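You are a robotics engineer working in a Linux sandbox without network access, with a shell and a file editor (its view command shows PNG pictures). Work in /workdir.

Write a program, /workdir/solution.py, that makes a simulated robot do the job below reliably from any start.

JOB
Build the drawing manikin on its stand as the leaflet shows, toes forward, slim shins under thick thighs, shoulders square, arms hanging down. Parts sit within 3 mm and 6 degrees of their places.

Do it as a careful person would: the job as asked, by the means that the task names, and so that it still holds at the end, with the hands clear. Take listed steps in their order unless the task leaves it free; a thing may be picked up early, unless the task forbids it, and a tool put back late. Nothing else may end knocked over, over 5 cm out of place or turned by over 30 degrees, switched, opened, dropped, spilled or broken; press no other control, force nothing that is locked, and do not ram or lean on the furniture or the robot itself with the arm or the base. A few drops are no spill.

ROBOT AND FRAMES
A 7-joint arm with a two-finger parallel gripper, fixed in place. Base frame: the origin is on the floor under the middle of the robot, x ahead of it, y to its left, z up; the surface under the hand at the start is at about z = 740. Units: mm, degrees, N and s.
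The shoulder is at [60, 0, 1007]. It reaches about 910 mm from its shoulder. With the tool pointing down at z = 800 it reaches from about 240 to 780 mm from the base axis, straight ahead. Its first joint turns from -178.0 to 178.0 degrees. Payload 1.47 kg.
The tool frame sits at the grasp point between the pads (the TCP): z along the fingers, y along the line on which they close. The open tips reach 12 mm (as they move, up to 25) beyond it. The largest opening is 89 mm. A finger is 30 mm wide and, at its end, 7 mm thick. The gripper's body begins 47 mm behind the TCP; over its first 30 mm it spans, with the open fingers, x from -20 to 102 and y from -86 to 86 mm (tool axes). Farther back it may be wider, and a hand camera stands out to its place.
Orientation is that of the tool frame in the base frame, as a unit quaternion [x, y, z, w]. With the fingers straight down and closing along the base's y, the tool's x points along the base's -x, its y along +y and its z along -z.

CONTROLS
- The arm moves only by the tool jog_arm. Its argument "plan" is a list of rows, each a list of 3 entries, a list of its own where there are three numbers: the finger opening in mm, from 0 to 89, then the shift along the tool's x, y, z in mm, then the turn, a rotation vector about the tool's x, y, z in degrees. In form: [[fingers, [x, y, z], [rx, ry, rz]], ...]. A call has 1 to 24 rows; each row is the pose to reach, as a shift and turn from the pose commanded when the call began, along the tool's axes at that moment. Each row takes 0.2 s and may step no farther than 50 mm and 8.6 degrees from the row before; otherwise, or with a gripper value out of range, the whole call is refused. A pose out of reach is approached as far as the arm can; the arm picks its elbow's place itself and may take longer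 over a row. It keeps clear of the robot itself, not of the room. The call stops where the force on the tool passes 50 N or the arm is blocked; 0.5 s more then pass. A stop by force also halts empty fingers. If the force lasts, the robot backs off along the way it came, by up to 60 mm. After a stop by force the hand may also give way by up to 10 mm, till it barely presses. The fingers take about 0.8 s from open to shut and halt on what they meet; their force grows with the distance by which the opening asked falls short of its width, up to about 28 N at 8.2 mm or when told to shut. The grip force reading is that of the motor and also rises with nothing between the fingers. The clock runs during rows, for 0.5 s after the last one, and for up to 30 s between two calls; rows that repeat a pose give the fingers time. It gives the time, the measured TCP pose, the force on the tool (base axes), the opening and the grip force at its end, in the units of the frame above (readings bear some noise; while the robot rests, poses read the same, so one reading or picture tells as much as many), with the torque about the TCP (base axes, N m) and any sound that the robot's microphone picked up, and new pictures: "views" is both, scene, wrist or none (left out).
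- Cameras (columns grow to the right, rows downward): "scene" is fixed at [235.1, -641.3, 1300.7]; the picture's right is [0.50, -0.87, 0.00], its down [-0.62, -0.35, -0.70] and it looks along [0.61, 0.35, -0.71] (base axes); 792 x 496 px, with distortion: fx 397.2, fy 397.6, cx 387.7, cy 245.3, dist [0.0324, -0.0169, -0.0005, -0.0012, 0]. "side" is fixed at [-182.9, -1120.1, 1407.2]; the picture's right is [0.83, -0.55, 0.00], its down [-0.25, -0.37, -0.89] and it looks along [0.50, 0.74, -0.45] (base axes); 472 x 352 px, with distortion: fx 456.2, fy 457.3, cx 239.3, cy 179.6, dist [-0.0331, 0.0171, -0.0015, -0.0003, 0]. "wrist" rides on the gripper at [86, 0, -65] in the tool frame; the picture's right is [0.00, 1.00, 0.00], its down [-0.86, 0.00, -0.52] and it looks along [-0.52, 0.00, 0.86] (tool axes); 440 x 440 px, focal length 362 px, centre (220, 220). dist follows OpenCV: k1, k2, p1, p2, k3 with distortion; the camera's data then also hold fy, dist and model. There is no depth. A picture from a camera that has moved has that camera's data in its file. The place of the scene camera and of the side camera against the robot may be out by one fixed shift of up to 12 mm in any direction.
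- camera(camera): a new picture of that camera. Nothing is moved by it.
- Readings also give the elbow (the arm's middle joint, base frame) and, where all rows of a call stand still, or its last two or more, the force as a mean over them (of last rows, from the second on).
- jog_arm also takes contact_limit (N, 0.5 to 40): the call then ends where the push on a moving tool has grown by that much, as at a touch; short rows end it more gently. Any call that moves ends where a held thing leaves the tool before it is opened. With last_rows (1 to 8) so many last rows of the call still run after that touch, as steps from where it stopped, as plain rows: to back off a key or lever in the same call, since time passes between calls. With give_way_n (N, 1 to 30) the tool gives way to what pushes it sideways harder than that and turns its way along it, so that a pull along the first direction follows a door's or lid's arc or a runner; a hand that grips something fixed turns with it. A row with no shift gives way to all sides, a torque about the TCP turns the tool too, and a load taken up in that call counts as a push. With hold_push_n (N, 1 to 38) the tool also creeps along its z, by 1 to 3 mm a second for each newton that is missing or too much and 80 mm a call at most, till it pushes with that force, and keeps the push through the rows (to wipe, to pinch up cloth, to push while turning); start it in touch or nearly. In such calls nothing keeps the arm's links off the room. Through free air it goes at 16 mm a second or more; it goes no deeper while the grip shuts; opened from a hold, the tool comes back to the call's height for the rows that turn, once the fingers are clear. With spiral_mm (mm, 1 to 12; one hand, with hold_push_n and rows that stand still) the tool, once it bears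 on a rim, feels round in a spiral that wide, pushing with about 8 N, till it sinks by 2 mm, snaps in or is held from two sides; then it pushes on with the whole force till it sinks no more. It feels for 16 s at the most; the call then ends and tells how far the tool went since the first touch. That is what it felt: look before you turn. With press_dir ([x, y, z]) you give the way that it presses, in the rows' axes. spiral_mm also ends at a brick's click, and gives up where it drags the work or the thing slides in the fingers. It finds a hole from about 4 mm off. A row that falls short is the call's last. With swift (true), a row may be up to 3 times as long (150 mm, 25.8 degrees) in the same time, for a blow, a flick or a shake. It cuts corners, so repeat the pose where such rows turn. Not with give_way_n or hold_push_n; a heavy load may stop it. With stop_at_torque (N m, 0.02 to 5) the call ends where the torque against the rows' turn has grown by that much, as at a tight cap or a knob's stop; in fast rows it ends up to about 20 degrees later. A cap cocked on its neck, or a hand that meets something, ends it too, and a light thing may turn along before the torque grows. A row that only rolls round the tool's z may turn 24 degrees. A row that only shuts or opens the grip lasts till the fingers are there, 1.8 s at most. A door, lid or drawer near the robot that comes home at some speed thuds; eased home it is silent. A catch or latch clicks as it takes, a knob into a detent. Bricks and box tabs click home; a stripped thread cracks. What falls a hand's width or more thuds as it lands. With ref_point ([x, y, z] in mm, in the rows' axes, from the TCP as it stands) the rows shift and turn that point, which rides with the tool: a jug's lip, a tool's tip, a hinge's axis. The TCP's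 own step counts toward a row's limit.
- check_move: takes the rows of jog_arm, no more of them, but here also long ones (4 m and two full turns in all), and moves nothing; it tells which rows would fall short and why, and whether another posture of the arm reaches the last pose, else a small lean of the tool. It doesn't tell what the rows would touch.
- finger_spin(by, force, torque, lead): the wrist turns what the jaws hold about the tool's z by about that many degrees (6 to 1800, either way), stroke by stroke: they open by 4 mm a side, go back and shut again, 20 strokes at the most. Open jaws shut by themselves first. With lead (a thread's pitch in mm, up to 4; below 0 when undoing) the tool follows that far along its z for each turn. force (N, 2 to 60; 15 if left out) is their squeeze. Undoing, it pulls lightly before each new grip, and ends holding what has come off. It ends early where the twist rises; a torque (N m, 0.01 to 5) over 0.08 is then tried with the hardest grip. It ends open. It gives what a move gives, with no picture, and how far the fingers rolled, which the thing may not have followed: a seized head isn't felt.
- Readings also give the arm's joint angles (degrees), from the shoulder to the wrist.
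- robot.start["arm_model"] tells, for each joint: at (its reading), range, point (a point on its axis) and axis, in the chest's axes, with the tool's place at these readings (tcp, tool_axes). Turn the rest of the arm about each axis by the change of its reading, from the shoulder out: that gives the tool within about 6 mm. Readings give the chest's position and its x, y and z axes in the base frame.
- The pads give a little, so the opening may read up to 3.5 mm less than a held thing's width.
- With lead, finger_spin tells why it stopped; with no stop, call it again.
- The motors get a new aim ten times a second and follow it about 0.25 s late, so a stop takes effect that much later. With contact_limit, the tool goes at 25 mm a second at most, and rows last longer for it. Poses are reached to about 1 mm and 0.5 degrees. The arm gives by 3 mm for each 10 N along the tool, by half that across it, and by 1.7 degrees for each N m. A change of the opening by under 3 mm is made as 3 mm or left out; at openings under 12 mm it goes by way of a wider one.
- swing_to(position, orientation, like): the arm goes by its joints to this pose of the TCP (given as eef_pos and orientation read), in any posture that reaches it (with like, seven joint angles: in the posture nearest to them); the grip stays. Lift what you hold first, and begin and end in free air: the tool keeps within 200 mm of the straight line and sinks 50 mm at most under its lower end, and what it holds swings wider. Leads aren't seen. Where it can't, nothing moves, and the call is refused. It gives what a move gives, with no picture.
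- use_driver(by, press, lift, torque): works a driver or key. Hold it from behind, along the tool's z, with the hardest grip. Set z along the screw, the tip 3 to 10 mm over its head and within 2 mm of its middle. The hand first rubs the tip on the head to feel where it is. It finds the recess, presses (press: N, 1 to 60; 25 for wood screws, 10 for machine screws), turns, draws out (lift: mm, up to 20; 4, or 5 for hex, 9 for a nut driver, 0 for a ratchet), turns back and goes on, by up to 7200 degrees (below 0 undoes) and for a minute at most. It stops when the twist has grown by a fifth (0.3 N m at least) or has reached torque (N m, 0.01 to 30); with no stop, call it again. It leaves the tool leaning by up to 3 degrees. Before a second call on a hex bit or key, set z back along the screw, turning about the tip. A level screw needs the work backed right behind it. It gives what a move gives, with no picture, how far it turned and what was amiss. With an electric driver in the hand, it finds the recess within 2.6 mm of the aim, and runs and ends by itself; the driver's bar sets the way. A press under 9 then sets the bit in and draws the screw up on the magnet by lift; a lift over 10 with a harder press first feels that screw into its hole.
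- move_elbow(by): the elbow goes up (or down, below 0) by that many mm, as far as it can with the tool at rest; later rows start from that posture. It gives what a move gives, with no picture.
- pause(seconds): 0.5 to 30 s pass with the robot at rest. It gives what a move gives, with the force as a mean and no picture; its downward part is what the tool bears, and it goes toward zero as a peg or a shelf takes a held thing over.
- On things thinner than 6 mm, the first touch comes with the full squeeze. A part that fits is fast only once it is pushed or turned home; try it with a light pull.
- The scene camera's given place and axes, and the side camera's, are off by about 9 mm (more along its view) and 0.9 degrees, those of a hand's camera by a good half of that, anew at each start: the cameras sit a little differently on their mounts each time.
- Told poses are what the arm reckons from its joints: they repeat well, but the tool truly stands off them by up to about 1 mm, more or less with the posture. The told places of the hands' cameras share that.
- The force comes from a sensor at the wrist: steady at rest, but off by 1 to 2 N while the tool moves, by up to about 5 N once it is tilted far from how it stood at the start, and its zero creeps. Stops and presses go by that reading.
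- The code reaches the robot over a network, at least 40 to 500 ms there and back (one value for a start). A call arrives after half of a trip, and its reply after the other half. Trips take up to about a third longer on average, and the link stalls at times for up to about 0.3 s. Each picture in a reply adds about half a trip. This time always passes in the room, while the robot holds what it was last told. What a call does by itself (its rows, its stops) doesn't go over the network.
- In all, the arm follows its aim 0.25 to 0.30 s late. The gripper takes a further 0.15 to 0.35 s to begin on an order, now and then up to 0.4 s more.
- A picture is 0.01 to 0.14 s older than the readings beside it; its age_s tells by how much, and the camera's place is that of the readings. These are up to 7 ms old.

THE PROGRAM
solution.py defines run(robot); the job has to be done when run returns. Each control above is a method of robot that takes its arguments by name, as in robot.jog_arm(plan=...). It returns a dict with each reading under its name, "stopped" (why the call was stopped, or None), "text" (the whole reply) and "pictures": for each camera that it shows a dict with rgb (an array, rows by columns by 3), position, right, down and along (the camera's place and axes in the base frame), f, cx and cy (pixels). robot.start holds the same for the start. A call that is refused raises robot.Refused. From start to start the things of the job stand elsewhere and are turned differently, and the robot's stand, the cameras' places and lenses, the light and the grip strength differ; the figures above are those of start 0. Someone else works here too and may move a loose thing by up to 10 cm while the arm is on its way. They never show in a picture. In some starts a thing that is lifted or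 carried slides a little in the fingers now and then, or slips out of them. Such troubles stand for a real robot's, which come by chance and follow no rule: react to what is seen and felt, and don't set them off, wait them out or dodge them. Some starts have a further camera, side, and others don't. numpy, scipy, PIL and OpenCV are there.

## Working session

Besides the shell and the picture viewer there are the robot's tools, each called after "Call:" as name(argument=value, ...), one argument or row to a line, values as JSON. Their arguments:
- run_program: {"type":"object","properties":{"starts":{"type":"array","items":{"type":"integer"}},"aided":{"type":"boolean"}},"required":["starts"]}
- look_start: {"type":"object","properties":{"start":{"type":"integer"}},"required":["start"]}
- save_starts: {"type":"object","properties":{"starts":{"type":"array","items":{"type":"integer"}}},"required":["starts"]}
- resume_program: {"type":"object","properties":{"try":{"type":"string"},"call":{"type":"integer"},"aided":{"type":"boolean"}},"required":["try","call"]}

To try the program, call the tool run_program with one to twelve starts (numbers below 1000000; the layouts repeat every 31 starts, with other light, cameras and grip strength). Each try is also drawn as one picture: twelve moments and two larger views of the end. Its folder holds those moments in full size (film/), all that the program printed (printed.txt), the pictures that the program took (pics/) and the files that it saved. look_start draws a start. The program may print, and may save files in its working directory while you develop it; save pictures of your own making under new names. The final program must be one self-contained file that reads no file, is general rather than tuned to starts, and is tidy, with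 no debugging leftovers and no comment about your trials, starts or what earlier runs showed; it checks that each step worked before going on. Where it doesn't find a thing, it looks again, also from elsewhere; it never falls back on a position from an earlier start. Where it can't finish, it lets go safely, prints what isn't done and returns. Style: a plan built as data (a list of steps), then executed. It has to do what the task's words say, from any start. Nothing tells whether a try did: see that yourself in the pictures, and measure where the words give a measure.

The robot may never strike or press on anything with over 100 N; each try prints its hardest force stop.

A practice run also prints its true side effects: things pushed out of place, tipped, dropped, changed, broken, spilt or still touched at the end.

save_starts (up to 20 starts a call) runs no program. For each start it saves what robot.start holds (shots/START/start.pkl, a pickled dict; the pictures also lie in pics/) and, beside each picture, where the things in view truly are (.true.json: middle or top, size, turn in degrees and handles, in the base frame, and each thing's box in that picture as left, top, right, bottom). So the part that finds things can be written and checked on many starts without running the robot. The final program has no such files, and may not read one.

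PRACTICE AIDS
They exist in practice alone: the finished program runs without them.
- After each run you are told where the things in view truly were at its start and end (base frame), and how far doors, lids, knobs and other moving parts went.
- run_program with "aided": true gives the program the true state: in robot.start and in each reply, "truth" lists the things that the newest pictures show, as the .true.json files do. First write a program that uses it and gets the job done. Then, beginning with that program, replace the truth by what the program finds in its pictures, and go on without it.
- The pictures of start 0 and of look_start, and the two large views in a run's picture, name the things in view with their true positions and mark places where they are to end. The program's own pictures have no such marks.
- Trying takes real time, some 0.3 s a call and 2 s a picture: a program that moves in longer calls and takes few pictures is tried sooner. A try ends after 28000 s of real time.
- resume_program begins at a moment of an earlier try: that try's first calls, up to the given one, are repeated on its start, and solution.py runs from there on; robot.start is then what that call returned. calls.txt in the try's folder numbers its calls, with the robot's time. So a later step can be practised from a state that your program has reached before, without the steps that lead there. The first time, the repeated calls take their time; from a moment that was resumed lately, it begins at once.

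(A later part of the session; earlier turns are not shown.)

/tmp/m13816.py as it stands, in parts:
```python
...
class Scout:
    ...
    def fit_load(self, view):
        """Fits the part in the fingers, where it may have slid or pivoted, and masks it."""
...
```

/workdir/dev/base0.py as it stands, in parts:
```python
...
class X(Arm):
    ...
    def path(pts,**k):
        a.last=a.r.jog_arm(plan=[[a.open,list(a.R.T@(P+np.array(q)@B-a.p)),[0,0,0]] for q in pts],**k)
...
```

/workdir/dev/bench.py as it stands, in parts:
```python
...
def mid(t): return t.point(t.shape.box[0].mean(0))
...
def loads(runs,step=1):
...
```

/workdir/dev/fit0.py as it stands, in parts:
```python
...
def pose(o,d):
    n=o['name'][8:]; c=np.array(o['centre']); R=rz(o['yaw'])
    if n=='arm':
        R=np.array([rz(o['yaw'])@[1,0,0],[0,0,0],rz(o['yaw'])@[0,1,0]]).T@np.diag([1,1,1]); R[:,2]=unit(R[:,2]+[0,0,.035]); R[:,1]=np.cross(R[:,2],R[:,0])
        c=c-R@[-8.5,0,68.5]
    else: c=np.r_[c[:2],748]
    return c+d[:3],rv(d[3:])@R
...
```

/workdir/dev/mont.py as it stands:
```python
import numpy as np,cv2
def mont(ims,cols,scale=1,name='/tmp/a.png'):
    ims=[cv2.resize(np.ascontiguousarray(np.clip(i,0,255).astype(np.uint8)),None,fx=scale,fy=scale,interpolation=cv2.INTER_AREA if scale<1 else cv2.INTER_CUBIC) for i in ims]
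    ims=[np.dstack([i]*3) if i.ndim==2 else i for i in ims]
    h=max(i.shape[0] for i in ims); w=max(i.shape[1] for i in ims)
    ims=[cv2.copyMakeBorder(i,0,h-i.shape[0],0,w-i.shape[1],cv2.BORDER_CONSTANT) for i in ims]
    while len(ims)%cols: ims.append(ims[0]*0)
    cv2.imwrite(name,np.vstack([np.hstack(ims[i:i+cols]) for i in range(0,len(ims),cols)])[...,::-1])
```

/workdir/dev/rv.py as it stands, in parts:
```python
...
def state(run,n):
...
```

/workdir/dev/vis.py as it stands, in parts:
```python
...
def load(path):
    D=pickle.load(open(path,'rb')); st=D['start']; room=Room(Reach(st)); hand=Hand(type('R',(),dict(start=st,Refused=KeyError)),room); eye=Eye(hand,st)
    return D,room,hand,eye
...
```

```bash
cd /workdir/dev; cat src/3_eye.py
```

```text
# ----------------------------------------------------------------------------- vision

# Things that move together in a fit, and how far (mm, degrees) they may be off along and
# about the axes of the frame.
Guess = namedtuple("Guess", "things frame spread")
Outline = namedtuple("Outline", "places pixels normals materials")

WIDE, NEAR, FINE = (16, 12, 8, 5, 3, 2, 2), (8, 5, 3, 2, 2), (3, 2, 2)  # edge searches, px
STANDING = (8, 8, 1e-3, 1e-3, 1e-3, 3)      # the spread of the stand on the board


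def chroma(rgb):
    """Red and blue against green, on a log scale that light and shade leave alone."""
    logs = np.log(np.maximum(rgb, 0) + 4)
    return logs[..., ::2] - logs[..., 1:2]


def sample(image, pixels, outside=0.0, method=cv2.INTER_LINEAR):
    if not pixels.size:
        return np.zeros(pixels.shape[:-1] + image.shape[2:])
    return cv2.remap(image, pixels.astype(np.float32), None, method, borderValue=(outside,) * 3)


def grown(mask, pixels):
    size = (2 * pixels + 1,) * 2
    return cv2.dilate(mask.astype(np.uint8), cv2.getStructuringElement(cv2.MORPH_ELLIPSE, size)) > 0


class View:
    """A picture and its camera. blocked marks the pixels that the hand covers."""

    def __init__(self, picture):
        self.rgb = picture["rgb"].astype(np.float32)
        self.told = shift(picture["position"])
        axes = np.transpose([picture["right"], picture["down"], picture["along"]])
        self.told[:3, :3] = Rotation.from_matrix(axes).as_matrix()
        self.camera, self.focal = self.told, picture["f"]
        self.middle = np.array([picture["cx"], picture["cy"]]) - 0.5
        self.bend = picture.get("dist", (0, 0))[:2]
        self.chroma = chroma(cv2.blur(self.rgb, (3, 3)))
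        self.blocked = np.zeros(self.rgb.shape[:2], bool)

    def project(self, points):
        local = carry(inv(self.camera), points)
        flat = local[..., :2] / np.maximum(local[..., 2:], 5)
        square = np.minimum((flat ** 2).sum(-1, keepdims=True), 2)
        stretch = 1 + self.bend[0] * square + self.bend[1] * square ** 2
        return flat * stretch * self.focal + self.middle

    def read(self, mask, points):
        """The mask's values at the points; NaN where they are out of sight."""
        values = np.where(self.blocked, np.nan, mask).astype(np.float32)
        return sample(values, self.project(points), np.nan, cv2.INTER_NEAREST)

    def paint(self, pieces):
        mask = np.zeros(self.blocked.shape, np.uint8)
        for points in pieces:
            points = points[carry(inv(self.camera), points)[:, 2] > 5]
            if len(points):
                hull = cv2.convexHull(np.int32(self.project(points) * 16))
                cv2.fillConvexPoly(mask, hull, 1, shift=4)
        return mask

    def silhouette(self, thing, materials=(WOOD, STEEL)):
        if not self.shows(thing.centre(), -250):
            return np.zeros(self.blocked.shape, np.uint8)
        return self.paint(carry(thing.pose, points)
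                          for points, material in thing.shape.pieces if material in materials)

    def shows(self, point, margin=0):
        return (np.abs(self.project(point) - self.middle) < self.middle - margin).all()

    def outline(self, thing, covered):
        """Points along the thing's outline, but for those near the covered pixels."""
        eye = carry(inv(thing.pose), origin(self.camera))
        holes = [(points, HOLE) for points, outward in thing.shape.holes
                 if unit(eye - points[0]) @ outward > 0.25]
        parts, fences = [], []
        for points, material in thing.shape.pieces + holes:
            in_front = material == HOLE or (
                material == STEEL and (points[32] - points[0]) @ (eye - points[0]) > 0)
            points = carry(thing.pose, points)
            if carry(inv(self.camera), points)[:, 2].min() < 20:
                continue
            pixels = self.project(points)
            ring = cv2.convexHull(pixels.astype(np.float32), returnPoints=False)[:, 0]
            ring = np.append(ring, ring[0])
            sides = np.diff(pixels[ring], axis=0)
            normals = unit(sides[:, ::-1] * (1, -1) + 1e-9)
            ends = np.append(0, np.cumsum(norm(sides, axis=1)))
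            steps = np.interp(np.arange(0.3, ends[-1], 3), ends, np.arange(len(ends)))
            side, share = steps.astype(int), steps[:, None] % 1
            places = points[ring[side]] * (1 - share) + points[ring[side + 1]] * share
            labels = np.tile([material, len(parts), in_front], (len(side), 1))
            parts.append(np.hstack([places, normals[side], labels]))
            fences.append((normals, (normals * pixels[ring[:-1]]).sum(1), material))
        table = np.vstack(parts + [np.empty((0, 8))])
        places, outward, (materials, numbers, in_front) = table[:, :3], table[:, 3:5], table.T[5:]
        pixels = self.project(places)
        keep = sample(np.float32(covered | self.blocked), pixels[None], 1)[0] == 0
        keep &= (np.abs(pixels - self.middle) < self.middle - 6).all(1)
        for number, (normals, limits, material) in enumerate(fences):
            asked = keep & (numbers != number) & ((in_front == 0) | (materials == material))
            gaps = [((pixels[asked] + out * outward[asked]) @ normals.T - limits).max(1)
                    for out in (0.02, 2.5)]
            keep[asked] = np.min(gaps, axis=0) > np.where(materials[asked] < material, 2, 0)
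        return Outline(places[keep], pixels[keep], outward[keep], materials[keep])

    def across(self, outline, offsets):
        """The colours at these distances outside the outline."""
        pixels = outline.pixels[:, None] + outline.normals[:, None] * np.array(offsets)[:, None]
        return sample(self.rgb, pixels, method=cv2.INTER_CUBIC)

    def rates(self, outline, frame):
        """How far the outline moves outwards for each mm and degree that the frame moves."""
        local = carry(inv(self.camera), outline.places)
        inward = -(outline.normals * local[:, :2]).sum(1) / local[:, 2]
        push = np.column_stack([outline.normals, inward]) * self.focal / local[:, 2:]
        push = push @ self.camera[:3, :3].T
        twist = np.radians(np.cross(outline.places - origin(frame), push))
        return np.hstack([push @ frame[:3, :3], twist @ frame[:3, :3]])


class Eye:
    """Finds things in the wrist camera's pictures and refines their poses."""

    def __init__(self, hand, start):
        self.hand, self.room = hand, hand.room
        self.told_mount = inv(hand.pose) @ View(start["pictures"]["wrist"]).told
        self.error = np.eye(4)      # how the camera truly sits against its told place
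        self.white, self.vividness = np.zeros(2), 1.0

    def mount(self):
        return self.told_mount @ self.error

    def view(self, picture):
        """A view from the hand as it stands, whose readings are truer than the picture's."""
        view = View(picture)
        view.told, view.width = self.hand.pose @ self.told_mount, self.hand.width
        self.adjust(view)
        return view

    def adjust(self, view):
        """Puts the view's camera where it truly sits, and masks the fingers."""
        view.camera, tool = view.told @ self.error, view.told @ inv(self.told_mount)
        fingers = [corners([box]) * (1.15, side, 1)
                   for box in gripper_boxes(view.width)[:3] for side in (1, -1)]
        view.blocked = grown(view.paint(carry(tool, finger) for finger in fingers), 5)

    # Colours

    def learn_colours(self, views):
        """Takes the table as white and the board's green as the measure of vividness."""
        points = plane(self.room.board, BOARD_SIZE / 2 + 70, 10)
        beyond = self.room.beyond_board(points)
        seen = np.array([[view.read(view.chroma[..., i], points) for i in (0, 1)]
                         for view in views])
        self.white = np.nanmedian(seen[:, :, beyond > 35], axis=(0, 2))
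        green = np.nanmedian(seen[:, :, beyond < -30], axis=(0, 2)) - self.white
        self.vividness = np.clip(-green[0] / 0.23, 0.6, 1.6)

    def likeness(self, colours, material):
        """From 0 to 1, how much the colours (as chroma) are those of the material.

        Wood that mirrors the gripper loses its yellow, and counts half.
        """
        red, blue = np.moveaxis((colours - self.white) / self.vividness, -1, 0)
        if material == WOOD:
            return (np.clip((red + 0.05) / 0.13, 0, 1) * np.clip((0.01 - blue) / 0.32, 0.5, 1)
                    * np.clip((0.18 - blue - 1.3 * red) / 0.14, 0, 1))
        if material == STEEL:
            return np.clip((red + 0.2) / 0.12, 0, 1) * np.clip((0.14 - red) / 0.1, 0, 1)
        return np.clip((red + 0.15) / 0.3, 0, 1)

    def mask(self, view, material):
        least = {WOOD: 0.68, WALNUT: 0.9, STEEL: 0.5}[material]
        alike = self.likeness(view.chroma, material) > least
        if material == WOOD:
            return alike
        return alike & ~grown(self.mask(view, WOOD), 4 if material == STEEL else 1)

    # Fitting outlines

    def _edges(self, view, outline, reach):
        """How far outside the outline the picture's edge lies; NaN where there is none.

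        An edge is the sharpest change of colour that has the material just inside it.
        """
        offsets = np.arange(-reach - 7, reach + 3.1, 0.5)
        colours, rows = view.across(outline, offsets), np.arange(len(outline.pixels))
        tints = np.dstack([chroma(colours), 0.4 * np.log(np.maximum(colours.sum(2), 0) + 30)])
        kinds = outline.materials[:, None]
        inside = np.select([kinds == WOOD, kinds == WALNUT],
                           [self.likeness(tints[..., :2], kind) for kind in (WOOD, WALNUT)],
                           default=-3 * tints[..., 2])
        before = np.max([inside[:, start:start - 20] for start in (0, 3, 6, 9)], axis=0)
        drop = np.where(kinds == STEEL, reach <= 5, before - inside[:, 19:-1])
        sharpness = norm(gaussian_filter1d(tints, 1.5, axis=1, order=1), axis=2)[:, 14:-6]
        nearness = np.exp(-0.5 * (offsets[14:-6] / reach) ** 2)
        best = (sharpness * np.clip(drop, 0, 0.5) * nearness).argmax(1)
        found = (drop[rows, best] > 0.35) & (sharpness[rows, best] > 0.018)
        window = colours[rows[:, None], best[:, None] + np.arange(8, 21)]
        inner, outer = window[:, 1:3].mean(1), window[:, -3:-1].mean(1)
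        step, shade = inner - outer, unit(outer + 1)
        weight = step - 0.8 * (step * shade).sum(1, keepdims=True) * shade
        share = ((window - outer[:, None]) * weight[:, None]).sum(2)
        share /= (step * weight).sum(1, keepdims=True) + 1e-6
        return np.where(found, offsets[best + 14] - 2.25 + share[:, 2:-2].sum(1) / 2, np.nan)

    def _outlines(self, view, things, others):
        """The things' outlines where no other wood meets them; others counts that wood."""
        things = [thing for thing in things if view.shows(thing.centre(), -100)]
        masks = [view.silhouette(thing) for thing in things]
        for thing, own in zip(things, masks):
            outline = view.outline(thing, grown(others + sum(masks) > own, 4))
            if len(outline.pixels):
                yield thing, outline

    def _others(self, view, things):
        skipped = list(things) + ([self.hand.load.thing] if self.hand.load else [])
        return sum((view.silhouette(thing) for thing in self.room.things if thing not in skipped),
                   np.zeros(view.blocked.shape, np.uint8))

    def fit(self, views, guesses, reaches=NEAR, shake=0.35, calibrate=False):
        """Moves the guessed things so that their outlines meet the edges in the views.

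        Each view may be off by shake, and its edges may lie a little inside or outside.
        Sets each thing's match (the share of its outline found), marks (from -1 to 1, how
        well its pins and holes show), missed (how many points were not found) and support
        (the points found less those missed).
        """
        things = list({id(thing): thing for guess in guesses for thing in guess.things}.values())
        others = [self._others(view, things) for view in views]
        spread = np.hstack([np.array([5, 5, 5, 1, 1, 1]) if calibrate else np.full(6, 1e-4)]
                           + [guess.spread for guess in guesses]
                           + [(shake, shake, shake, 0.3)] * len(views))
        total, first_view = np.zeros(len(spread)), 6 + 6 * len(guesses)
        for reach in reaches:
            square, pull = np.diag(spread ** -2.0), -total / spread ** 2
            tally = {thing: np.zeros((2, 2)) for thing in things}
            for number, view in enumerate(views):
                own = slice(first_view + 4 * number, first_view + 4 * number + 4)
                view.camera = shift(total[own][:3]) @ view.told @ self.error
                for thing, outline in self._outlines(view, things, others[number]):
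                    miss = self._edges(view, outline, reach) - total[own][3]
                    is_mark, is_found = outline.materials > WALNUT, np.abs(miss) < 1.3
                    np.add.at(tally[thing], (1 * is_mark, 1 * is_found), 1)
                    rates = np.zeros((len(miss), len(spread)))
                    rates[:, :6] = -view.rates(outline, view.camera)
                    rates[:, own] = 1
                    rates[:, own][:, :3] = -view.rates(outline, np.eye(4))[:, :3]
                    for index, guess in enumerate(guesses, 1):
                        if thing in guess.things:
                            rates[:, 6 * index:6 * index + 6] = view.rates(outline, guess.frame)
                    weights = np.nan_to_num(1 / (1 + (miss / (0.3 * reach)) ** 2))
                    square += rates.T * weights @ rates
                    pull += rates.T * weights @ np.nan_to_num(miss)
            change = np.linalg.solve(square, pull)
            total += change
            self.error = self.error @ motion(change[:6])
            for index, guess in enumerate(guesses, 1):
                for thing in guess.things:
                    thing.pose = about(guess.frame, motion(change[6 * index:][:6])) @ thing.pose
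        for view in views:
            view.camera = view.told @ self.error
        for thing, (body, marks) in tally.items():
            thing.match = body[1] / max(body.sum(), 20)
            thing.marks = (marks[1] - marks[0]) / (marks.sum() + 10)
            thing.missed, thing.support = body[0] + marks[0], (body + marks) @ (-1, 1)

    def search(self, views, things, frame, changes):
        """Makes that one of the changes, given in the frame, with which the outlines show most.

        Where the views hardly tell, the smaller turn wins.
        """
        poses = [thing.pose for thing in things]
        others = [self._others(view, things) for view in views]

        def contrast(change):
            total = -min(0.03 * norm(turn_vector(change)), 1.5)
            for thing, pose in zip(things, poses):
                thing.pose = about(frame, change) @ pose
            for view, wood in zip(views, others):
                for _, outline in self._outlines(view, things, wood):
                    inner, outer = view.across(outline, (-2, 2)).transpose(1, 0, 2)
                    steps = norm(inner - outer, axis=1) / norm(inner + outer + 30, axis=1)
                    total += (np.minimum(steps, 0.25) - 0.06)[outline.materials != WALNUT].sum()
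            return total

        contrast(max(changes, key=contrast))

    def filled(self, views, thing):
        """The share of the thing's body that the views show as wood; NaN if they hardly show it."""
        points = carry(thing.pose, thing.shape.core)
        seen = np.array([view.read(self.mask(view, WOOD), points[None]) for view in views])
        return np.nanmean(seen) if np.isfinite(seen).sum() > 30 else np.nan

    def stray_wood(self, view, point, radius):
        """Whether wood that belongs to no known thing shows on the floor round the point."""
        known = grown(self._others(view, []) + view.paint([self.room.leaflet])
                      + view.silhouette(self.room.stand, [WALNUT]), 9)
        stray = ~grown(~self.mask(view, WOOD) | known, 2)
        return np.nansum(view.read(stray, plane(shift(point), (radius, radius), 3))) > 12

    # Finding things

    def find_board(self, views, centre, half_size, spacing, yaws):
        """The board's pose: where a rectangle of its size covers the most green, if any."""
        votes = 0
        for view in views:
            light = view.rgb.sum(2)
            white = np.median(view.chroma[light >= np.quantile(light, 0.9)], 0)
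            red, blue = (view.chroma - white).T
            green = ((red < -0.11) & (blue < 0.03)).T & (light > 60)
            votes += np.nan_to_num(view.read(green * 1.5 - 0.5, plane(centre, half_size, spacing)))
        options = []
        for yaw in yaws:
            points = plane(centre @ turn(Z * yaw), half_size, spacing)
            cells = (carry(inv(centre), points)[..., 1::-1] + half_size[::-1]) / spacing
            size = tuple(int(side // spacing) // 2 * 2 + 1 for side in BOARD_SIZE[::-1])
            cover = cv2.boxFilter(sample(votes, cells), -1, size, borderType=cv2.BORDER_CONSTANT)
            options.append((cover.max(), yaw, points.reshape(-1, 3)[cover.argmax()]))
        cover, yaw, point = max(options, key=lambda option: option[0])
        if cover < 0.2:
            return None
        board = shift(point) @ turn(Z * (heading(axis(centre, 0)) + yaw))
        return board @ turn(Z * (0 if axis(board, 1) @ point > 0 else 180))

    def _solid(self, views, material, points, share):
        """Which of the points that share of the views show in the material; wood hides walnut."""
        masks = [np.where(self.mask(view, WOOD) & (material == WALNUT), np.nan,
                          grown(self.mask(view, material), 1)) for view in views]
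        seen = np.array([view.read(mask, points) for view, mask in zip(views, masks)])
        count = np.isfinite(seen).sum(0)
        return (count >= 2) & (np.nansum(seen, 0) > share * count)

    def _patches(self, points, solid, known, gap, least):
        """The connected patches of solid points away from known things, the largest first."""
        if known:
            clouds = KDTree(np.vstack([carry(thing.pose, thing.shape.cloud) for thing in known]))
            solid[solid] = clouds.query(points[solid])[0] > gap
        _, labels, sizes, _ = cv2.connectedComponentsWithStats(np.uint8(solid))
        sizes = sizes[:, cv2.CC_STAT_AREA]
        return [points[labels == n] for n in 1 + np.argsort(-sizes[1:]) if sizes[n] >= least]

    def footprints(self, views, material, known=(), margin=150):
        """The patches just over the floor that the views agree to show in the material."""
        points = plane(self.room.board, BOARD_SIZE / 2 + margin, 2.5)
        points[..., 2] = 10 + (self.room.floor(points) if material == WOOD else points[..., 2])
        share = 0.75 if material == WOOD else 0.55
        solid = np.any([self._solid(views, material, points + up * Z, share) for up in (-3, 4)], 0)
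        return self._patches(points, ~grown(~solid, 1), known, 10, 4)

    def find_studs(self, views):
        """The tops of the small steel studs that stand on the board."""
        points = plane(self.room.board, BOARD_SIZE / 2 - 20, 1.5)
        solid = np.all([self._solid(views, STEEL, points + up * Z, 0.55) for up in (5, 9)], 0)
        patches = self._patches(points, solid, self.room.things, 4, 3)
        tops = [patch.mean(0) + CIRCLE[::4] * 3.5 + 11 * Z for patch in patches if len(patch) < 60]
        return np.reshape(tops, (-1, 3))

    def _nearest(self, views, point):
        views = [view for view in views if view.shows(point, 10)] or views
        return sorted(views, key=lambda view: norm(origin(view.camera) - point))[:6]

    def identify(self, views, point, shapes):
        """The loose part, resting in one of its ways, that looks most like what is at the point."""
        views = self._nearest(views, point)
        masks = [self.mask(view, WOOD) for view in views]
        options = [list(self._placings(views, masks, point, shape)) for shape in shapes]
        things = []
        for placings in sorted(options, key=lambda placings: -max(p[0] for p in placings))[:5]:
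            for _, thing in placings:
                self.fit(views, [self.freedom(thing, len(views))])
                things.append(thing)
            if max(map(self.credit, things)) > 0.88:
                break
        thing = max(things, key=self.credit)
        self.fit_loose(views, thing, FINE)
        return thing

    def identify_askew(self, views, point, shapes):
        """The part that, turned any way, looks most like the unknown wood near the point."""
        views = self._nearest(views, point)
        grid = plane(shift(point), (75, 75), 3).reshape(-1, 1, 3) + np.outer(range(-75, 76, 3), Z)
        wood = grid[self._solid(views, WOOD, grid, 0.85) & (grid[..., 2] > self.room.floor(grid))]
        wood = wood[KDTree(self.room.obstacles()).query(wood)[0] > 6]
        if len(wood) < 50:
            return None
        tree, things = KDTree(wood), []
        thickest = wood[tree.query_ball_point(wood, 15, return_length=True).argmax()]
        middles = thinned(wood[norm(wood - thickest, axis=1) < 30], 7)
        turned = turn(Rotation.random(400, RANDOM).as_rotvec(degrees=True))
        for shape in shapes:
            poses = shift(middles) @ turned[:, None] @ shift(-shape.centre)
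            gaps = np.minimum(tree.query(carry(poses, shape.core[:30]))[0], 9).mean(2)
            for number in np.argsort(gaps.min(1))[:40]:
                things.append(Thing(shape, poses[number, gaps[number].argmin()]))
                for reaches in (WIDE, NEAR):
                    frame = shift(things[-1].centre())
                    self.fit(views, [Guess(things[-1:], frame, (8, 8, 8, 20, 20, 20))], reaches)
        return max(things, key=lambda thing: thing.support)

    def fit_loose(self, views, thing, reaches=NEAR):
        """Fits a loose thing. An arm may have rolled by any angle, which only its pin shows."""
        self.fit(views, [self.freedom(thing, len(views))], reaches)
        if thing.is_arm():
            self.search(views, [thing], thing.pose, turns(Z, np.arange(0, 360, 7.5)))
            self.fit(views, [self.freedom(thing, len(views))], FINE)

    def _placings(self, views, masks, point, shape):
        """For each of the shape's rests, where it is best covered by wood, and a score."""
        nudges = plane(np.eye(4), (6, 6), 3).reshape(-1, 1, 3)
        floor = self.room.floor(point)
        for up in shape.rests:
            yaws = (0,) if shape.round and up[2] > 0.9 else range(0, 360, 9)
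            poses = np.array([shape.resting(up, yaw, *point[:2], floor) for yaw in yaws])
            cores = carry(poses, shape.core)
            low = np.abs(cores[0, :, 2] - floor - 8) < 7
            moves = (point - cores[:, low].mean(1))[:, None, None] * (1, 1, 0) + nudges
            points = (cores[:, None] + moves).reshape(-1, len(shape.core), 3)
            seen = np.array([view.read(mask, points) for view, mask in zip(views, masks)])
            shares = np.nansum(seen, (0, 2)) / np.maximum(np.isfinite(seen).sum((0, 2)), 1)
            shares = shares.reshape(moves.shape[:2])
            best = shares.max(1).argmax()
            for yaw in {best, (best + len(yaws) // 2) % len(yaws)}:
                pose = shift(moves[yaw, shares[yaw].argmax(), 0]) @ poses[yaw]
                yield shape.volume ** 0.5 * (5 * shares[yaw].max() - 4), Thing(shape, pose)

    def credit(self, thing):
        """A loose thing's match, less if it floats or lies in an unusual way."""
        points = carry(thing.pose, thing.shape.points)
        gap = (points[:, 2] - self.room.floor(points)).min()
        unusual = thing.up()[2] < 0.8 and not thing.is_arm()
        return thing.match + 0.1 * thing.marks - 0.03 * max(abs(gap) - 2, 0) - 0.12 * unusual

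    def freedom(self, thing, views):
        """How a loose thing may be off. On the board's edge it may lean, if enough views tell."""
        if thing is self.room.stand:
            return Guess([thing], thing.pose, STANDING)
        points = carry(thing.pose, thing.shape.points)
        beyond = self.room.beyond_board(points[points[:, 2] < points[:, 2].min() + 12])
        lean = 0.1 if thing.up()[2] > 0.999 else 2
        if views > 1 and beyond.max() > -4 and beyond.min() < 4:
            return Guess([thing], shift(thing.centre()), (8, 8, 4, 10, 10, 20))
        return Guess([thing], shift(thing.centre()), (8, 8, lean / 4, lean, lean, 20))
```

```bash
cd /workdir/dev; cat bench.py; cat tmp/h7.py; cat rv.py; cat devtail.py; cat build.py
```

```text
import sys; sys.path.insert(0,'/workdir/dev')
from rv import *
import collections
vis.note=lambda *a:None
def mid(t): return t.point(t.shape.box[0].mean(0))
def err(t,T):
    c=[np.array(g['centre']) for g in T if g['name'][8:]==t.shape.name]
    return min((mid(t)-x for x in c),key=norm) if c else np.full(3,np.nan)
def stock(run):
    d=rd(run); st=pickle.load(open(d+'/start.pkl','rb')); b=Builder(type('R',(),dict(start=st,Refused=KeyError))); s=b.scout; n=[0]; T=list(st['truth'])
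    def looks(point,bearings,*a):
        out=[]
        for _ in bearings:
            if n[0]<14: n[0]+=1; out.append(getview(b,run,n[0])); T.extend(pickle.load(open(d+'/v/%03d.pkl'%n[0],'rb'))['truth'])
        return out
    s.looks=looks; t0=time.time(); s.take_stock()
    print(run,'missing',[x.name for x in s.missing()],'err %.2f'%np.mean([norm(err(t,T)[:2]) for t in b.room.things]),'max %.1f'%max(norm(err(t,T)[:2]) for t in b.room.things),'match %.2f min %.2f'%(np.mean([t.match for t in b.room.things]),min(t.match for t in b.room.things)),vec(s.eye.error),'%.0fs'%(time.time()-t0),flush=True)
def loads(runs,step=1):
    R=collections.defaultdict(list)
    for run in runs:
        for f in sorted(glob.glob(rd(run)+'/v/*.pkl'))[14::step]:
            n=int(f[-7:-4]); D=pickle.load(open(f,'rb'))
            if not any(t[4] for t in D['things']): continue
            b,v=state(run,n); t=b.hand.load[0]; b.scout.fit_load(v); e=err(t,b.truth)@b.hand.pose[:3,:3]
            R[t.shape.name].append([t.match,t.marks,*e,*vec(b.hand.load[1]@inv(b.hand.gripped))[3:]])
    for k,r in R.items(): r=np.array(r); print('%-10s'%k,len(r),'mean',np.nanmean(r,0),'sd',np.nanstd(r,0),'low',(r[:,0]<.7).sum())
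if __name__=='__main__':
    runs=['029_0','029_2','029_4','029_5','029_6','029_9']
    if 's' in sys.argv[1]:
        for r in runs: stock(r)
    if 'l' in sys.argv[1]: loads(runs,2)
import sys; sys.path.insert(0,'/workdir/dev')
from bench import *
import re
out=[]
for d in sorted(sum((glob.glob(f'/workdir/runs/{r}_*') for r in sys.argv[1:]),[])):
    first=None
    for f in sorted(glob.glob(d+'/v/*.pkl')):
        D=pickle.load(open(f,'rb')); n=int(f[-7:-4]); held=[t for t in D['things'] if t[4]]
        if not held: first=None; continue
        if first is None: first=(n,D['gripped'])
        sh=SHAPES[held[0][0]]; c=carry(D['pose']@first[1],sh.box[0].mean(0))
        T=[t for t in D['truth'] if t['name'][8:]==sh.name and norm(np.array(t['centre'])-c)<25]
        if not T: continue
        t=min(T,key=lambda t:norm(np.array(t['centre'])-c))
        e=(np.array(t['centre'])-c)@D['pose'][:3,:3]
        out.append(dict(run=d[14:].replace('start',''),n=n,n0=first[0],name=sh.name,slide=e,tilt=t['tilt'],gripped=first[1],centre=np.array(t['centre']),down=angle(axis(D['pose'],2),-Z)))
pickle.dump(out,open('tmp/loads.pkl','wb'))
last={}
for o in out: last.setdefault((o['run'],o['n0']),[]).append(o)
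print(len(out),len(last))
for k,v in last.items():
    if max(norm(o['slide']) for o in v)>2.6 and v[0]['name']!='arm': print(*k,v[0]['name'],'%.0f'%v[0]['down'],*[f"{o['slide'][[0,2]].round().astype(int)}/{o['tilt']}" for o in v[:6]])
from vis import *
import vis,glob
def fmt(x):
    if isinstance(x, (float, np.floating)): return "%.2f" % x
    if isinstance(x, (list, tuple)): return "(" + " ".join(map(fmt, x)) + ")"
    return str(x)
vis.note=lambda *a:print(*map(fmt,a)); vis.vec=vec=lambda T:np.r_[origin(T),turn_vector(T)]
def rd(run): return run if '/' in run else glob.glob(f'/workdir/runs/{run.replace("_","_start")}')[0]
def state(run,n):
    d=rd(run); st=pickle.load(open(d+'/start.pkl','rb')); D=pickle.load(open(d+'/v/%03d.pkl'%n,'rb'))
    b=Builder(type('R',(),dict(start=st,Refused=KeyError))); r,h,s=b.room,b.hand,b.scout; e=s.eye
    r.set_board(D['board']); r.studs=D['studs']; e.error,e.white,e.vividness=D['error'],D['white'],D['vividness']; h.pose=h.aim=D['pose']; h.joints=D['joints']; h.width=D['width']; P={}
    for name,pose,home,step,held in D['things']:
        t=Thing(SHAPES[name],pose); t.home=home; r.things.append(t)
        if step: P[step]=t
        if held: h.load=Load(t,inv(h.pose)@t.pose); h.gripped=D.get("gripped",h.load[1])
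    s.parts={p.name:P[p.name] for p in PLAN if p.name in P}; r.stand=P.get('stand'); b.truth=D['truth']
    return b,e.view(D['pic'])
def getview(b,run,n):
    D=pickle.load(open(rd(run)+'/v/%03d.pkl'%n,'rb')); b.hand.width=D["width"]; b.hand.pose=D["pose"]; return b.scout.eye.view(D['pic'])
def tr(run,n,names=None):
    D=pickle.load(open(rd(run)+'/v/%03d.pkl'%n,'rb')); return [(t['name'][8:],t['centre'],t['yaw'],t['tilt']) for t in D['truth'] or [] if not names or t['name'][8:] in names]
if __name__=='__main__':
    ims=[]
    for n in map(int,sys.argv[2:]):
        b,v=state(sys.argv[1],n); im=np.ascontiguousarray(draw(b.scout.eye,v,b.room.things,S=2 if len(sys.argv)<7 else 1)); cv2.putText(im,str(n),(5,20),0,.7,(255,0,0),2); ims.append(im)
    mont(ims,2 if len(ims)<5 else 4)


import pickle, time, os, sys, traceback
np.set_printoptions(precision=2, suppress=True, linewidth=220)
T0, NV, B = time.time(), [0], []
def vec(T): return np.r_[origin(T), turn_vector(T)]
def fmt(x):
    if isinstance(x, (float, np.floating)): return "%.2f" % x
    if isinstance(x, (list, tuple)): return "(" + " ".join(map(fmt, x)) + ")"
    return str(x)
def note(*a):
    with open("notes.txt", "a") as f: print("%4d %3d" % (time.time() - T0, NV[0]), *map(fmt, a), file=f)
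def begin(b): B.append(b); pickle.dump(dict(b.hand.robot.start), open("start.pkl", "wb"))
def log_view(s, reply):
    NV[0] += 1; h, e, r = s.hand, s.eye, s.room
    names = {id(t): n for n, t in s.parts.items()}
    d = dict(gripped=h.gripped, aim=h.aim, opening=h.opening, pic=reply["pictures"]["wrist"], truth=reply.get("truth"), pose=h.pose, joints=h.joints, width=h.width, error=e.error, white=e.white, vividness=e.vividness, board=r.board, studs=r.studs,
             things=[(t.shape.name, t.pose, t.home, names.get(id(t)), bool(h.load and h.load[0] is t)) for t in r.things])
    os.makedirs("v", exist_ok=True); pickle.dump(d, open("v/%03d.pkl" % NV[0], "wb"))
_read0 = Hand._read
def _read1(self, reply):
    if reply.get("stopped"):
        with open("stops.txt", "a") as f: print("%4d %3d" % (time.time() - T0, NV[0]), np.round(reply["eef_pos"]), reply["gripper_width"], np.round(reply["ft_force"], 1), reply["stopped"], file=f)
    if "sound" in reply.get("text", "").lower() or "thud" in reply.get("text", ""):
        with open("stops.txt", "a") as f: print("%4d %3d" % (time.time() - T0, NV[0]), "SOUND", [l for l in reply["text"].splitlines() if "thud" in l or "sound" in l.lower()], file=f)
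    return _read0(self, reply)
Hand._read = _read1
import os,sys,re
src=''.join(open('/workdir/dev/src/'+f).read() for f in sorted(os.listdir('/workdir/dev/src')) if f.endswith('.py'))
if 'final' in sys.argv: src=''.join(l for l in src.splitlines(True) if not l.rstrip().endswith('#D'))
else: src='import os; os.environ["OMP_NUM_THREADS"]=os.environ["OPENBLAS_NUM_THREADS"]="1"\n'*0+src+open('/workdir/dev/devtail.py').read()+(open(sys.argv[1]).read() if len(sys.argv)>1 else '')
compile(src,'s','exec'); open('/workdir/solution.py','w').write(src); print(len(src.splitlines()),'lines')
```

```bash
cd /workdir/dev; cat > tmp/h8.py <<'EOF'
import sys; sys.path.insert(0,'/workdir/dev')
from bench import *
L=pickle.load(open('tmp/loads.pkl','rb'))
G={}
for o in L: G.setdefault((o['run'],o['n0']),[]).append(o)
slid={k:v for k,v in G.items() if max(norm(o['slide']) for o in v)>2.6 and v[0]['name']!='arm'}
rest={k:v for k,v in G.items() if k not in slid and v[0]['name']!='arm'}
def one(k,v,nmax=3):
    g=v[0]['gripped']; out=[]
    for o in v[:nmax]:
        b,view=state(o['run'],o['n']); b.hand.gripped=g
        b.scout.fit_load(view); g=b.hand.gripped; t=b.hand.load.thing
        e=(mid(t)-o['centre'])@b.hand.pose[:3,:3]
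        out.append((o['slide'],e,t.match,t.marks,t.support))
    return out
if __name__=='__main__':
    which=slid if 's' in sys.argv[1] else dict(list(rest.items())[int(sys.argv[2])::int(sys.argv[3])])
    E=[]
    for k,v in which.items():
        t0=time.time(); out=one(k,v); E.append(out[-1][1])
        if 's' in sys.argv[1] or np.abs(out[-1][1]).max()>2: print(*k,'%-10s'%v[0]['name'],'%3.0f'%v[0]['down'],*['| %s e%s %.2f %.2f'%(s[[0,2]].round(1),e[[0,2]].round(1),m,mk) for s,e,m,mk,su in out],'%.0fs'%(time.time()-t0),flush=True)
    E=np.array(E); print(len(E),'rms',np.sqrt((E**2).mean(0)),'n>2',(np.abs(E).max(1)>2).sum(),'n>3',(np.abs(E).max(1)>3).sum())
EOF
cat vis.py | head -30; export OMP_NUM_THREADS=1; timeout 560 python tmp/h8.py s
```

```text
import sys,time,pickle,os
src=''.join(open('/workdir/dev/src/'+f).read() for f in sorted(os.listdir('/workdir/dev/src')) if f[0] in '123456')
for a,b in getattr(sys,'PATCH',[]): assert a in src,a; src=src.replace(a,b)
open(f'/tmp/m{os.getpid()}.py','w').write(src); exec(compile(src,f'/tmp/m{os.getpid()}.py','exec'))
from mont import mont
np.set_printoptions(precision=2,suppress=True,linewidth=200)
def load(path):
    D=pickle.load(open(path,'rb')); st=D['start']; room=Room(Reach(st)); hand=Hand(type('R',(),dict(start=st,Refused=KeyError)),room); eye=Eye(hand,st)
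    return D,room,hand,eye
def truths(L):
    T={}
    for l in L:
        for t in l['truth'] or []: T[tuple(t['centre'])]=dict(t,name=t['name'][8:])
    return list(T.values())
def draw(eye,view,things,S=2,reach=3,box=None):
    im=cv2.resize(np.clip(view.rgb,0,255).astype(np.uint8),None,fx=S,fy=S,interpolation=cv2.INTER_CUBIC)
    c,_=cv2.findContours(cv2.resize(np.uint8(view.blocked),None,fx=S,fy=S,interpolation=cv2.INTER_NEAREST),cv2.RETR_LIST,cv2.CHAIN_APPROX_NONE); cv2.drawContours(im,c,-1,(0,120,255),1); P=[]
    for t,o in eye._outlines(view,things,eye._others(view,things)):
        e=eye._edges(view,o,reach); P.append(o.pixels)
        for p,m in zip(o.pixels,e): cv2.circle(im,tuple(np.int32((p+.5)*S)),1 if S>2 else 0,(0,255,255) if abs(m)<1.3 else (255,0,255) if np.isfinite(m) else (255,0,0),-1)
    if box and P:
        c=(np.vstack(P).min(0)+np.vstack(P).max(0))/2*S; im=cv2.getRectSubPix(im,(box,box),tuple(c))
    return im[::-1,::-1]
036_55 26 shin         0 | [0.1 0.3] e[ 0.2 -0.2] 0.83 0.51 | [0.3 0.3] e[ 0.1 -0.1] 0.86 0.41 | [-0.   0.1] e[ 0.4 -0. ] 0.70 0.67 0s
036_59 37 shin         0 | [-0.  -3.2] e[-2.8  2.1] 0.98 0.52 | [-0.  -3.3] e[-2.8  2.1] 1.00 0.52 | [-0.5 -2.7] e[-3.4  2.3] 0.95 0.50 3s
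036_59 72 head         0 | [-0.2 -1.8] e[-0.2  1.2] 0.75 0.00 | [-0.3 -0.8] e[-0.3  0.4] 0.78 0.00 | [-0.  -1.4] e[-0.5  0.9] 0.77 0.00 0s
036_60 87 chest        0 | [-0.5  4.2] e[ 2.3 -2.6] 0.70 0.03 | [0.  4.4] e[ 0.7 -1. ] 0.71 0.68 | [0.4 4. ] e[-0.1 -0.2] 0.63 0.79 7s
036_62 21 foot         0 | [-0.   0.7] e[ 0.8 -0.8] 0.97 0.66 | [-0.   0.7] e[ 0.7 -0.9] 0.88 0.66 | [3.4 0.2] e[ 0.5 -0.3] 0.89 0.66 0s
036_62 90 foot         0 | [2.3 0.3] e[ 0.5 -0.7] 0.79 0.66 | [ 2.7 -0.4] e[0.1 0. ] 0.84 0.66 | [ 2.4 -0.3] e[ 0.5 -0.1] 0.83 0.66 0s
036_62 119 hips         0 | [-0.5  0.6] e[ 0.7 -0.6] 1.00 0.60 | [-0.8  3.5] e[ 1.5 -0.7] 0.92 0.58 | [-0.5  3.7] e[ 1.2 -1. ] 0.94 0.40 0s
037_1 49 thigh        0 | [ 0.5 -4.9] e[-4.   3.6] 0.70 0.55 | [ 0.3 -4.8] e[-4.3  3.7] 0.75 0.72 | [-0.3 -4.8] e[-3.2  3.3] 0.65 0.72 5s
037_1 55 hips        15 | [ 1.1 -0. ] e[-0.9  0.2] 1.00 0.50 | [0.7 0.4] e[-0.7  0. ] 0.98 0.43 | [-0.6  4.5] e[ 1.9 -2.7] 0.85 0.08 0s
037_10 24 foot         0 | [-2.9  0.5] e[ 0.3 -0.3] 0.97 0.63 | [-2.3  0.3] e[-0.2 -0.1] 0.94 0.63 | [-2.7  0.2] e[ 0.1 -0. ] 0.95 0.63 0s
037_10 69 chest        0 | [-0.3 -0.4] e[0.8 0.1] 0.77 0.57 | [ 0.5 -0.5] e[-0.1  0.4] 0.76 0.70 | [0.5 4.8] e[ 0.1 -0.4] 0.76 0.77 3s
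037_101 21 foot         0 | [ 2.5 -0.3] e[0.3 0.1] 0.87 0.67 | [3.  0.1] e[-0.2 -0.4] 0.80 0.67 | [3.1 0.1] e[-0.2 -0.4] 0.79 0.67 0s
037_101 56 shin         0 | [ 0.3 -2.8] e[-1.8  1.9] 0.84 0.67 | [ 0.4 -1.8] e[-2.   0.9] 0.94 0.40 | [-0.5 -2.6] e[-1.   1.8] 0.84 0.67 0s
037_101 85 chest        0 | [0.  0.1] e[0.3 0. ] 0.81 0.74 | [-0.2  4.8] e[ 0.7 -0.2] 0.83 0.71 | [0.3 5.3] e[-0.1 -0.6] 0.76 0.80 3s
037_18 21 foot         0 | [-3.1  0.3] e[ 0.  -0.1] 0.94 0.62 | [-3.2  0.4] e[ 0.  -0.2] 0.97 0.62 | [-3.3 -0. ] e[0.2 0.2] 0.94 0.62 0s
037_18 44 shin         0 | [ 0.3 -2.9] e[-2.7  2.3] 0.89 0.71 | [-0.5 -2.7] e[-1.8  2. ] 0.97 0.71 | [-0.2 -2.8] e[-2.1  2.2] 0.91 0.67 0s
037_18 92 waist ball   0 | [-0.8  3.1] e[ 2.4 -2.1] 0.96 0.19 | [-0.5  2.8] e[ 2.3 -1.9] 0.80 0.56 | [-0.8  3.6] e[ 2.8 -2.7] 0.71 0.56 0s
037_2 36 foot         0 | [ 3.6 -0.3] e[-0.3 -0.1] 0.88 0.67 | [5.7 0.4] e[-0.3 -0.6] 0.96 0.67 | [4.8 0.1] e[ 0.8 -0.4] 0.86 0.67 0s
037_21 67 shin        45 | [ 3.5 -3.3] e[-1.3  2.5] 0.95 0.78 | [ 3.7 -3.4] e[-1.4  3.1] 1.00 0.79 | [ 4.  -2.9] e[-1.5  2.5] 0.91 0.69 0s
037_21 78 thigh        0 | [-0.4  0.1] e[ 0.3 -0.1] 0.87 0.64 | [-0.2 -4.3] e[-3.1  3.1] 0.75 0.62 | [-0.2 -4.3] e[-4.6  3.5] 0.52 0.55 3s
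039_1 46 thigh        0 | [-1.2 -2.3] e[-1.   1.6] 0.77 0.51 | [-0.9 -2.5] e[-1.3  1.9] 0.77 0.42 | [-1.1 -2.4] e[-1.3  1.8] 0.74 0.58 0s
039_1 52 thigh        0 | [-0.2 -3.8] e[-2.9  2.8] 0.76 0.69 | [ 0.7 -3.2] e[-3.7  2.2] 0.75 0.64 | [ 0.2 -3.6] e[-3.4  2.6] 0.71 0.69 0s
039_1 84 chest       75 | [-5.8  2.4] e[-0.4 -1. ] 1.00 0.61 | [-5.8  2. ] e[ 0.1 -1.3] 0.84 0.72 | [-6.3  1.5] e[-0.2  0.2] 0.89 0.75 6s
039_107 37 shin         0 | [-0.9 -7. ] e[1.  4.4] 1.00 0.00 | [-0.8 -6.8] e[0.8 4. ] 0.96 0.00 | [-0.8 -7.2] e[0.8 4.4] 1.00 0.00 2s
039_107 55 hips         0 | [ 0. -0.] e[ 0.2 -0.1] 0.91 0.64 | [-0.3  5.5] e[ 0.7 -0. ] 0.93 0.80 | [0.1 6.3] e[ 0.2 -0.6] 0.85 0.76 2s
039_108 61 waist ball   0 | [0.3 4.8] e[ 1.9 -3.4] 1.00 0.07 | [-0.1  4.3] e[ 2.1 -3.1] 0.78 0.00 | [0.2 3.9] e[ 1.9 -2.5] 0.92 0.07 0s
039_115 21 foot         0 | [-0.3 -0.3] e[-0.3  0.6] 0.88 0.62 | [-2.1 -0.2] e[-0.   0.3] 0.97 0.62 | [-2.5  0.5] e[ 0.6 -0.4] 0.94 0.62 0s
039_115 58 thigh        0 | [-1.9 -3.3] e[-1.2  2.6] 0.77 0.74 | [-0.9 -2.6] e[-1.9  1.6] 0.78 0.63 | [-1.1 -2.8] e[-1.9  1.9] 0.84 0.58 0s
039_115 81 chest        0 | [-0.4 -0.6] e[1.  0.3] 0.72 0.81 | [-0.8  3.6] e[ 2.1 -1.4] 0.83 0.56 | [-0.2  3.4] e[ 1.6 -1.4] 0.68 0.32 3s
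044_105 29 foot         0 | [-3.8  0.8] e[-0.7 -0.2] 1.00 0.64 | [-4.1  0.5] e[-0.3  0. ] 1.00 0.64 | [-4.3  0.4] e[-0.2  0.2] 1.00 0.64 0s
044_105 74 thigh        0 | [ 1.7 -6.6] e[-3.5  6.3] 0.97 -0.38 | [ 2.1 -6.2] e[-3.7  5.9] 0.99 -0.38 | [ 2.  -6.4] e[-3.1  6.3] 0.94 -0.44 7s
044_105 101 hips         0 | [-0.4  5.5] e[ 0.7 -0.5] 0.86 0.79 | [-0.4  4.7] e[0.4 0.6] 0.87 0.75 | [0.  5.2] e[ 0. -0.] 0.75 0.79 2s
044_117 61 chest        0 | [0.8 4. ] e[ 0.8 -1.4] 0.83 0.31 | [0.6 3.6] e[ 1.2 -1.2] 0.80 0.33 | [0.1 3.7] e[0.4 0. ] 0.78 0.85 3s
044_119 49 thigh        0 | [-0.2  0.3] e[ 0.1 -0.2] 0.91 0.62 | [-0.5 -4.8] e[-2.   4.5] 0.91 -0.40 | [-0.8 -4.8] e[-2.8  2.7] 1.00 0.00 4s
044_119 81 chest        0 | [-0.3  4.7] e[ 2.1 -1.5] 0.87 0.16 | [-0.2  4.7] e[ 2.3 -1.9] 0.76 0.19 | [-0.4  4.8] e[ 2.3 -1.7] 0.78 0.31 0s
044_121 67 shin         0 | [0.2 0.2] e[-0.1 -0.2] 0.85 0.75 | [ 0.1 -1.1] e[-1.4  0.8] 0.78 0.47 | [ 0.3 -4. ] e[-4.  3.] 0.67 0.64 2s
044_123 58 thigh        0 | [-0.2 -4.1] e[-2.1  2.6] 0.97 0.50 | [ 0.1 -3.8] e[-2.5  2.3] 0.99 0.50 | [ 0.6 -3.5] e[-2.9  2. ] 0.93 0.50 0s
044_123 104 waist ball   0 | [-0.8  3.2] e[ 2.2 -1.7] 1.00 0.17 | [-0.6  3.2] e[ 2.  -1.7] 0.94 0.03 | [-1.   3.4] e[ 2.4 -1.9] 0.98 0.10 0s
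044_127 26 foot         0 | [-0.5 -0.1] e[0.1 0.2] 0.97 0.63 | [-2.9 -0.5] e[0.5 0.5] 0.96 0.07 | [-2.5 -0.1] e[0.1 0.2] 0.97 0.63 0s
044_5048 143 chest        0 | [-5.1  3.9] e[ 1.3 -1.1] 0.85 0.68 | [-5.1  4. ] e[ 1.4 -1.3] 0.88 0.62 | [-4.7  3.5] e[ 1.1 -0.9] 0.82 0.62 0s
40 rms [1.9  0.6  2.06] n>2 16 n>3 7
```

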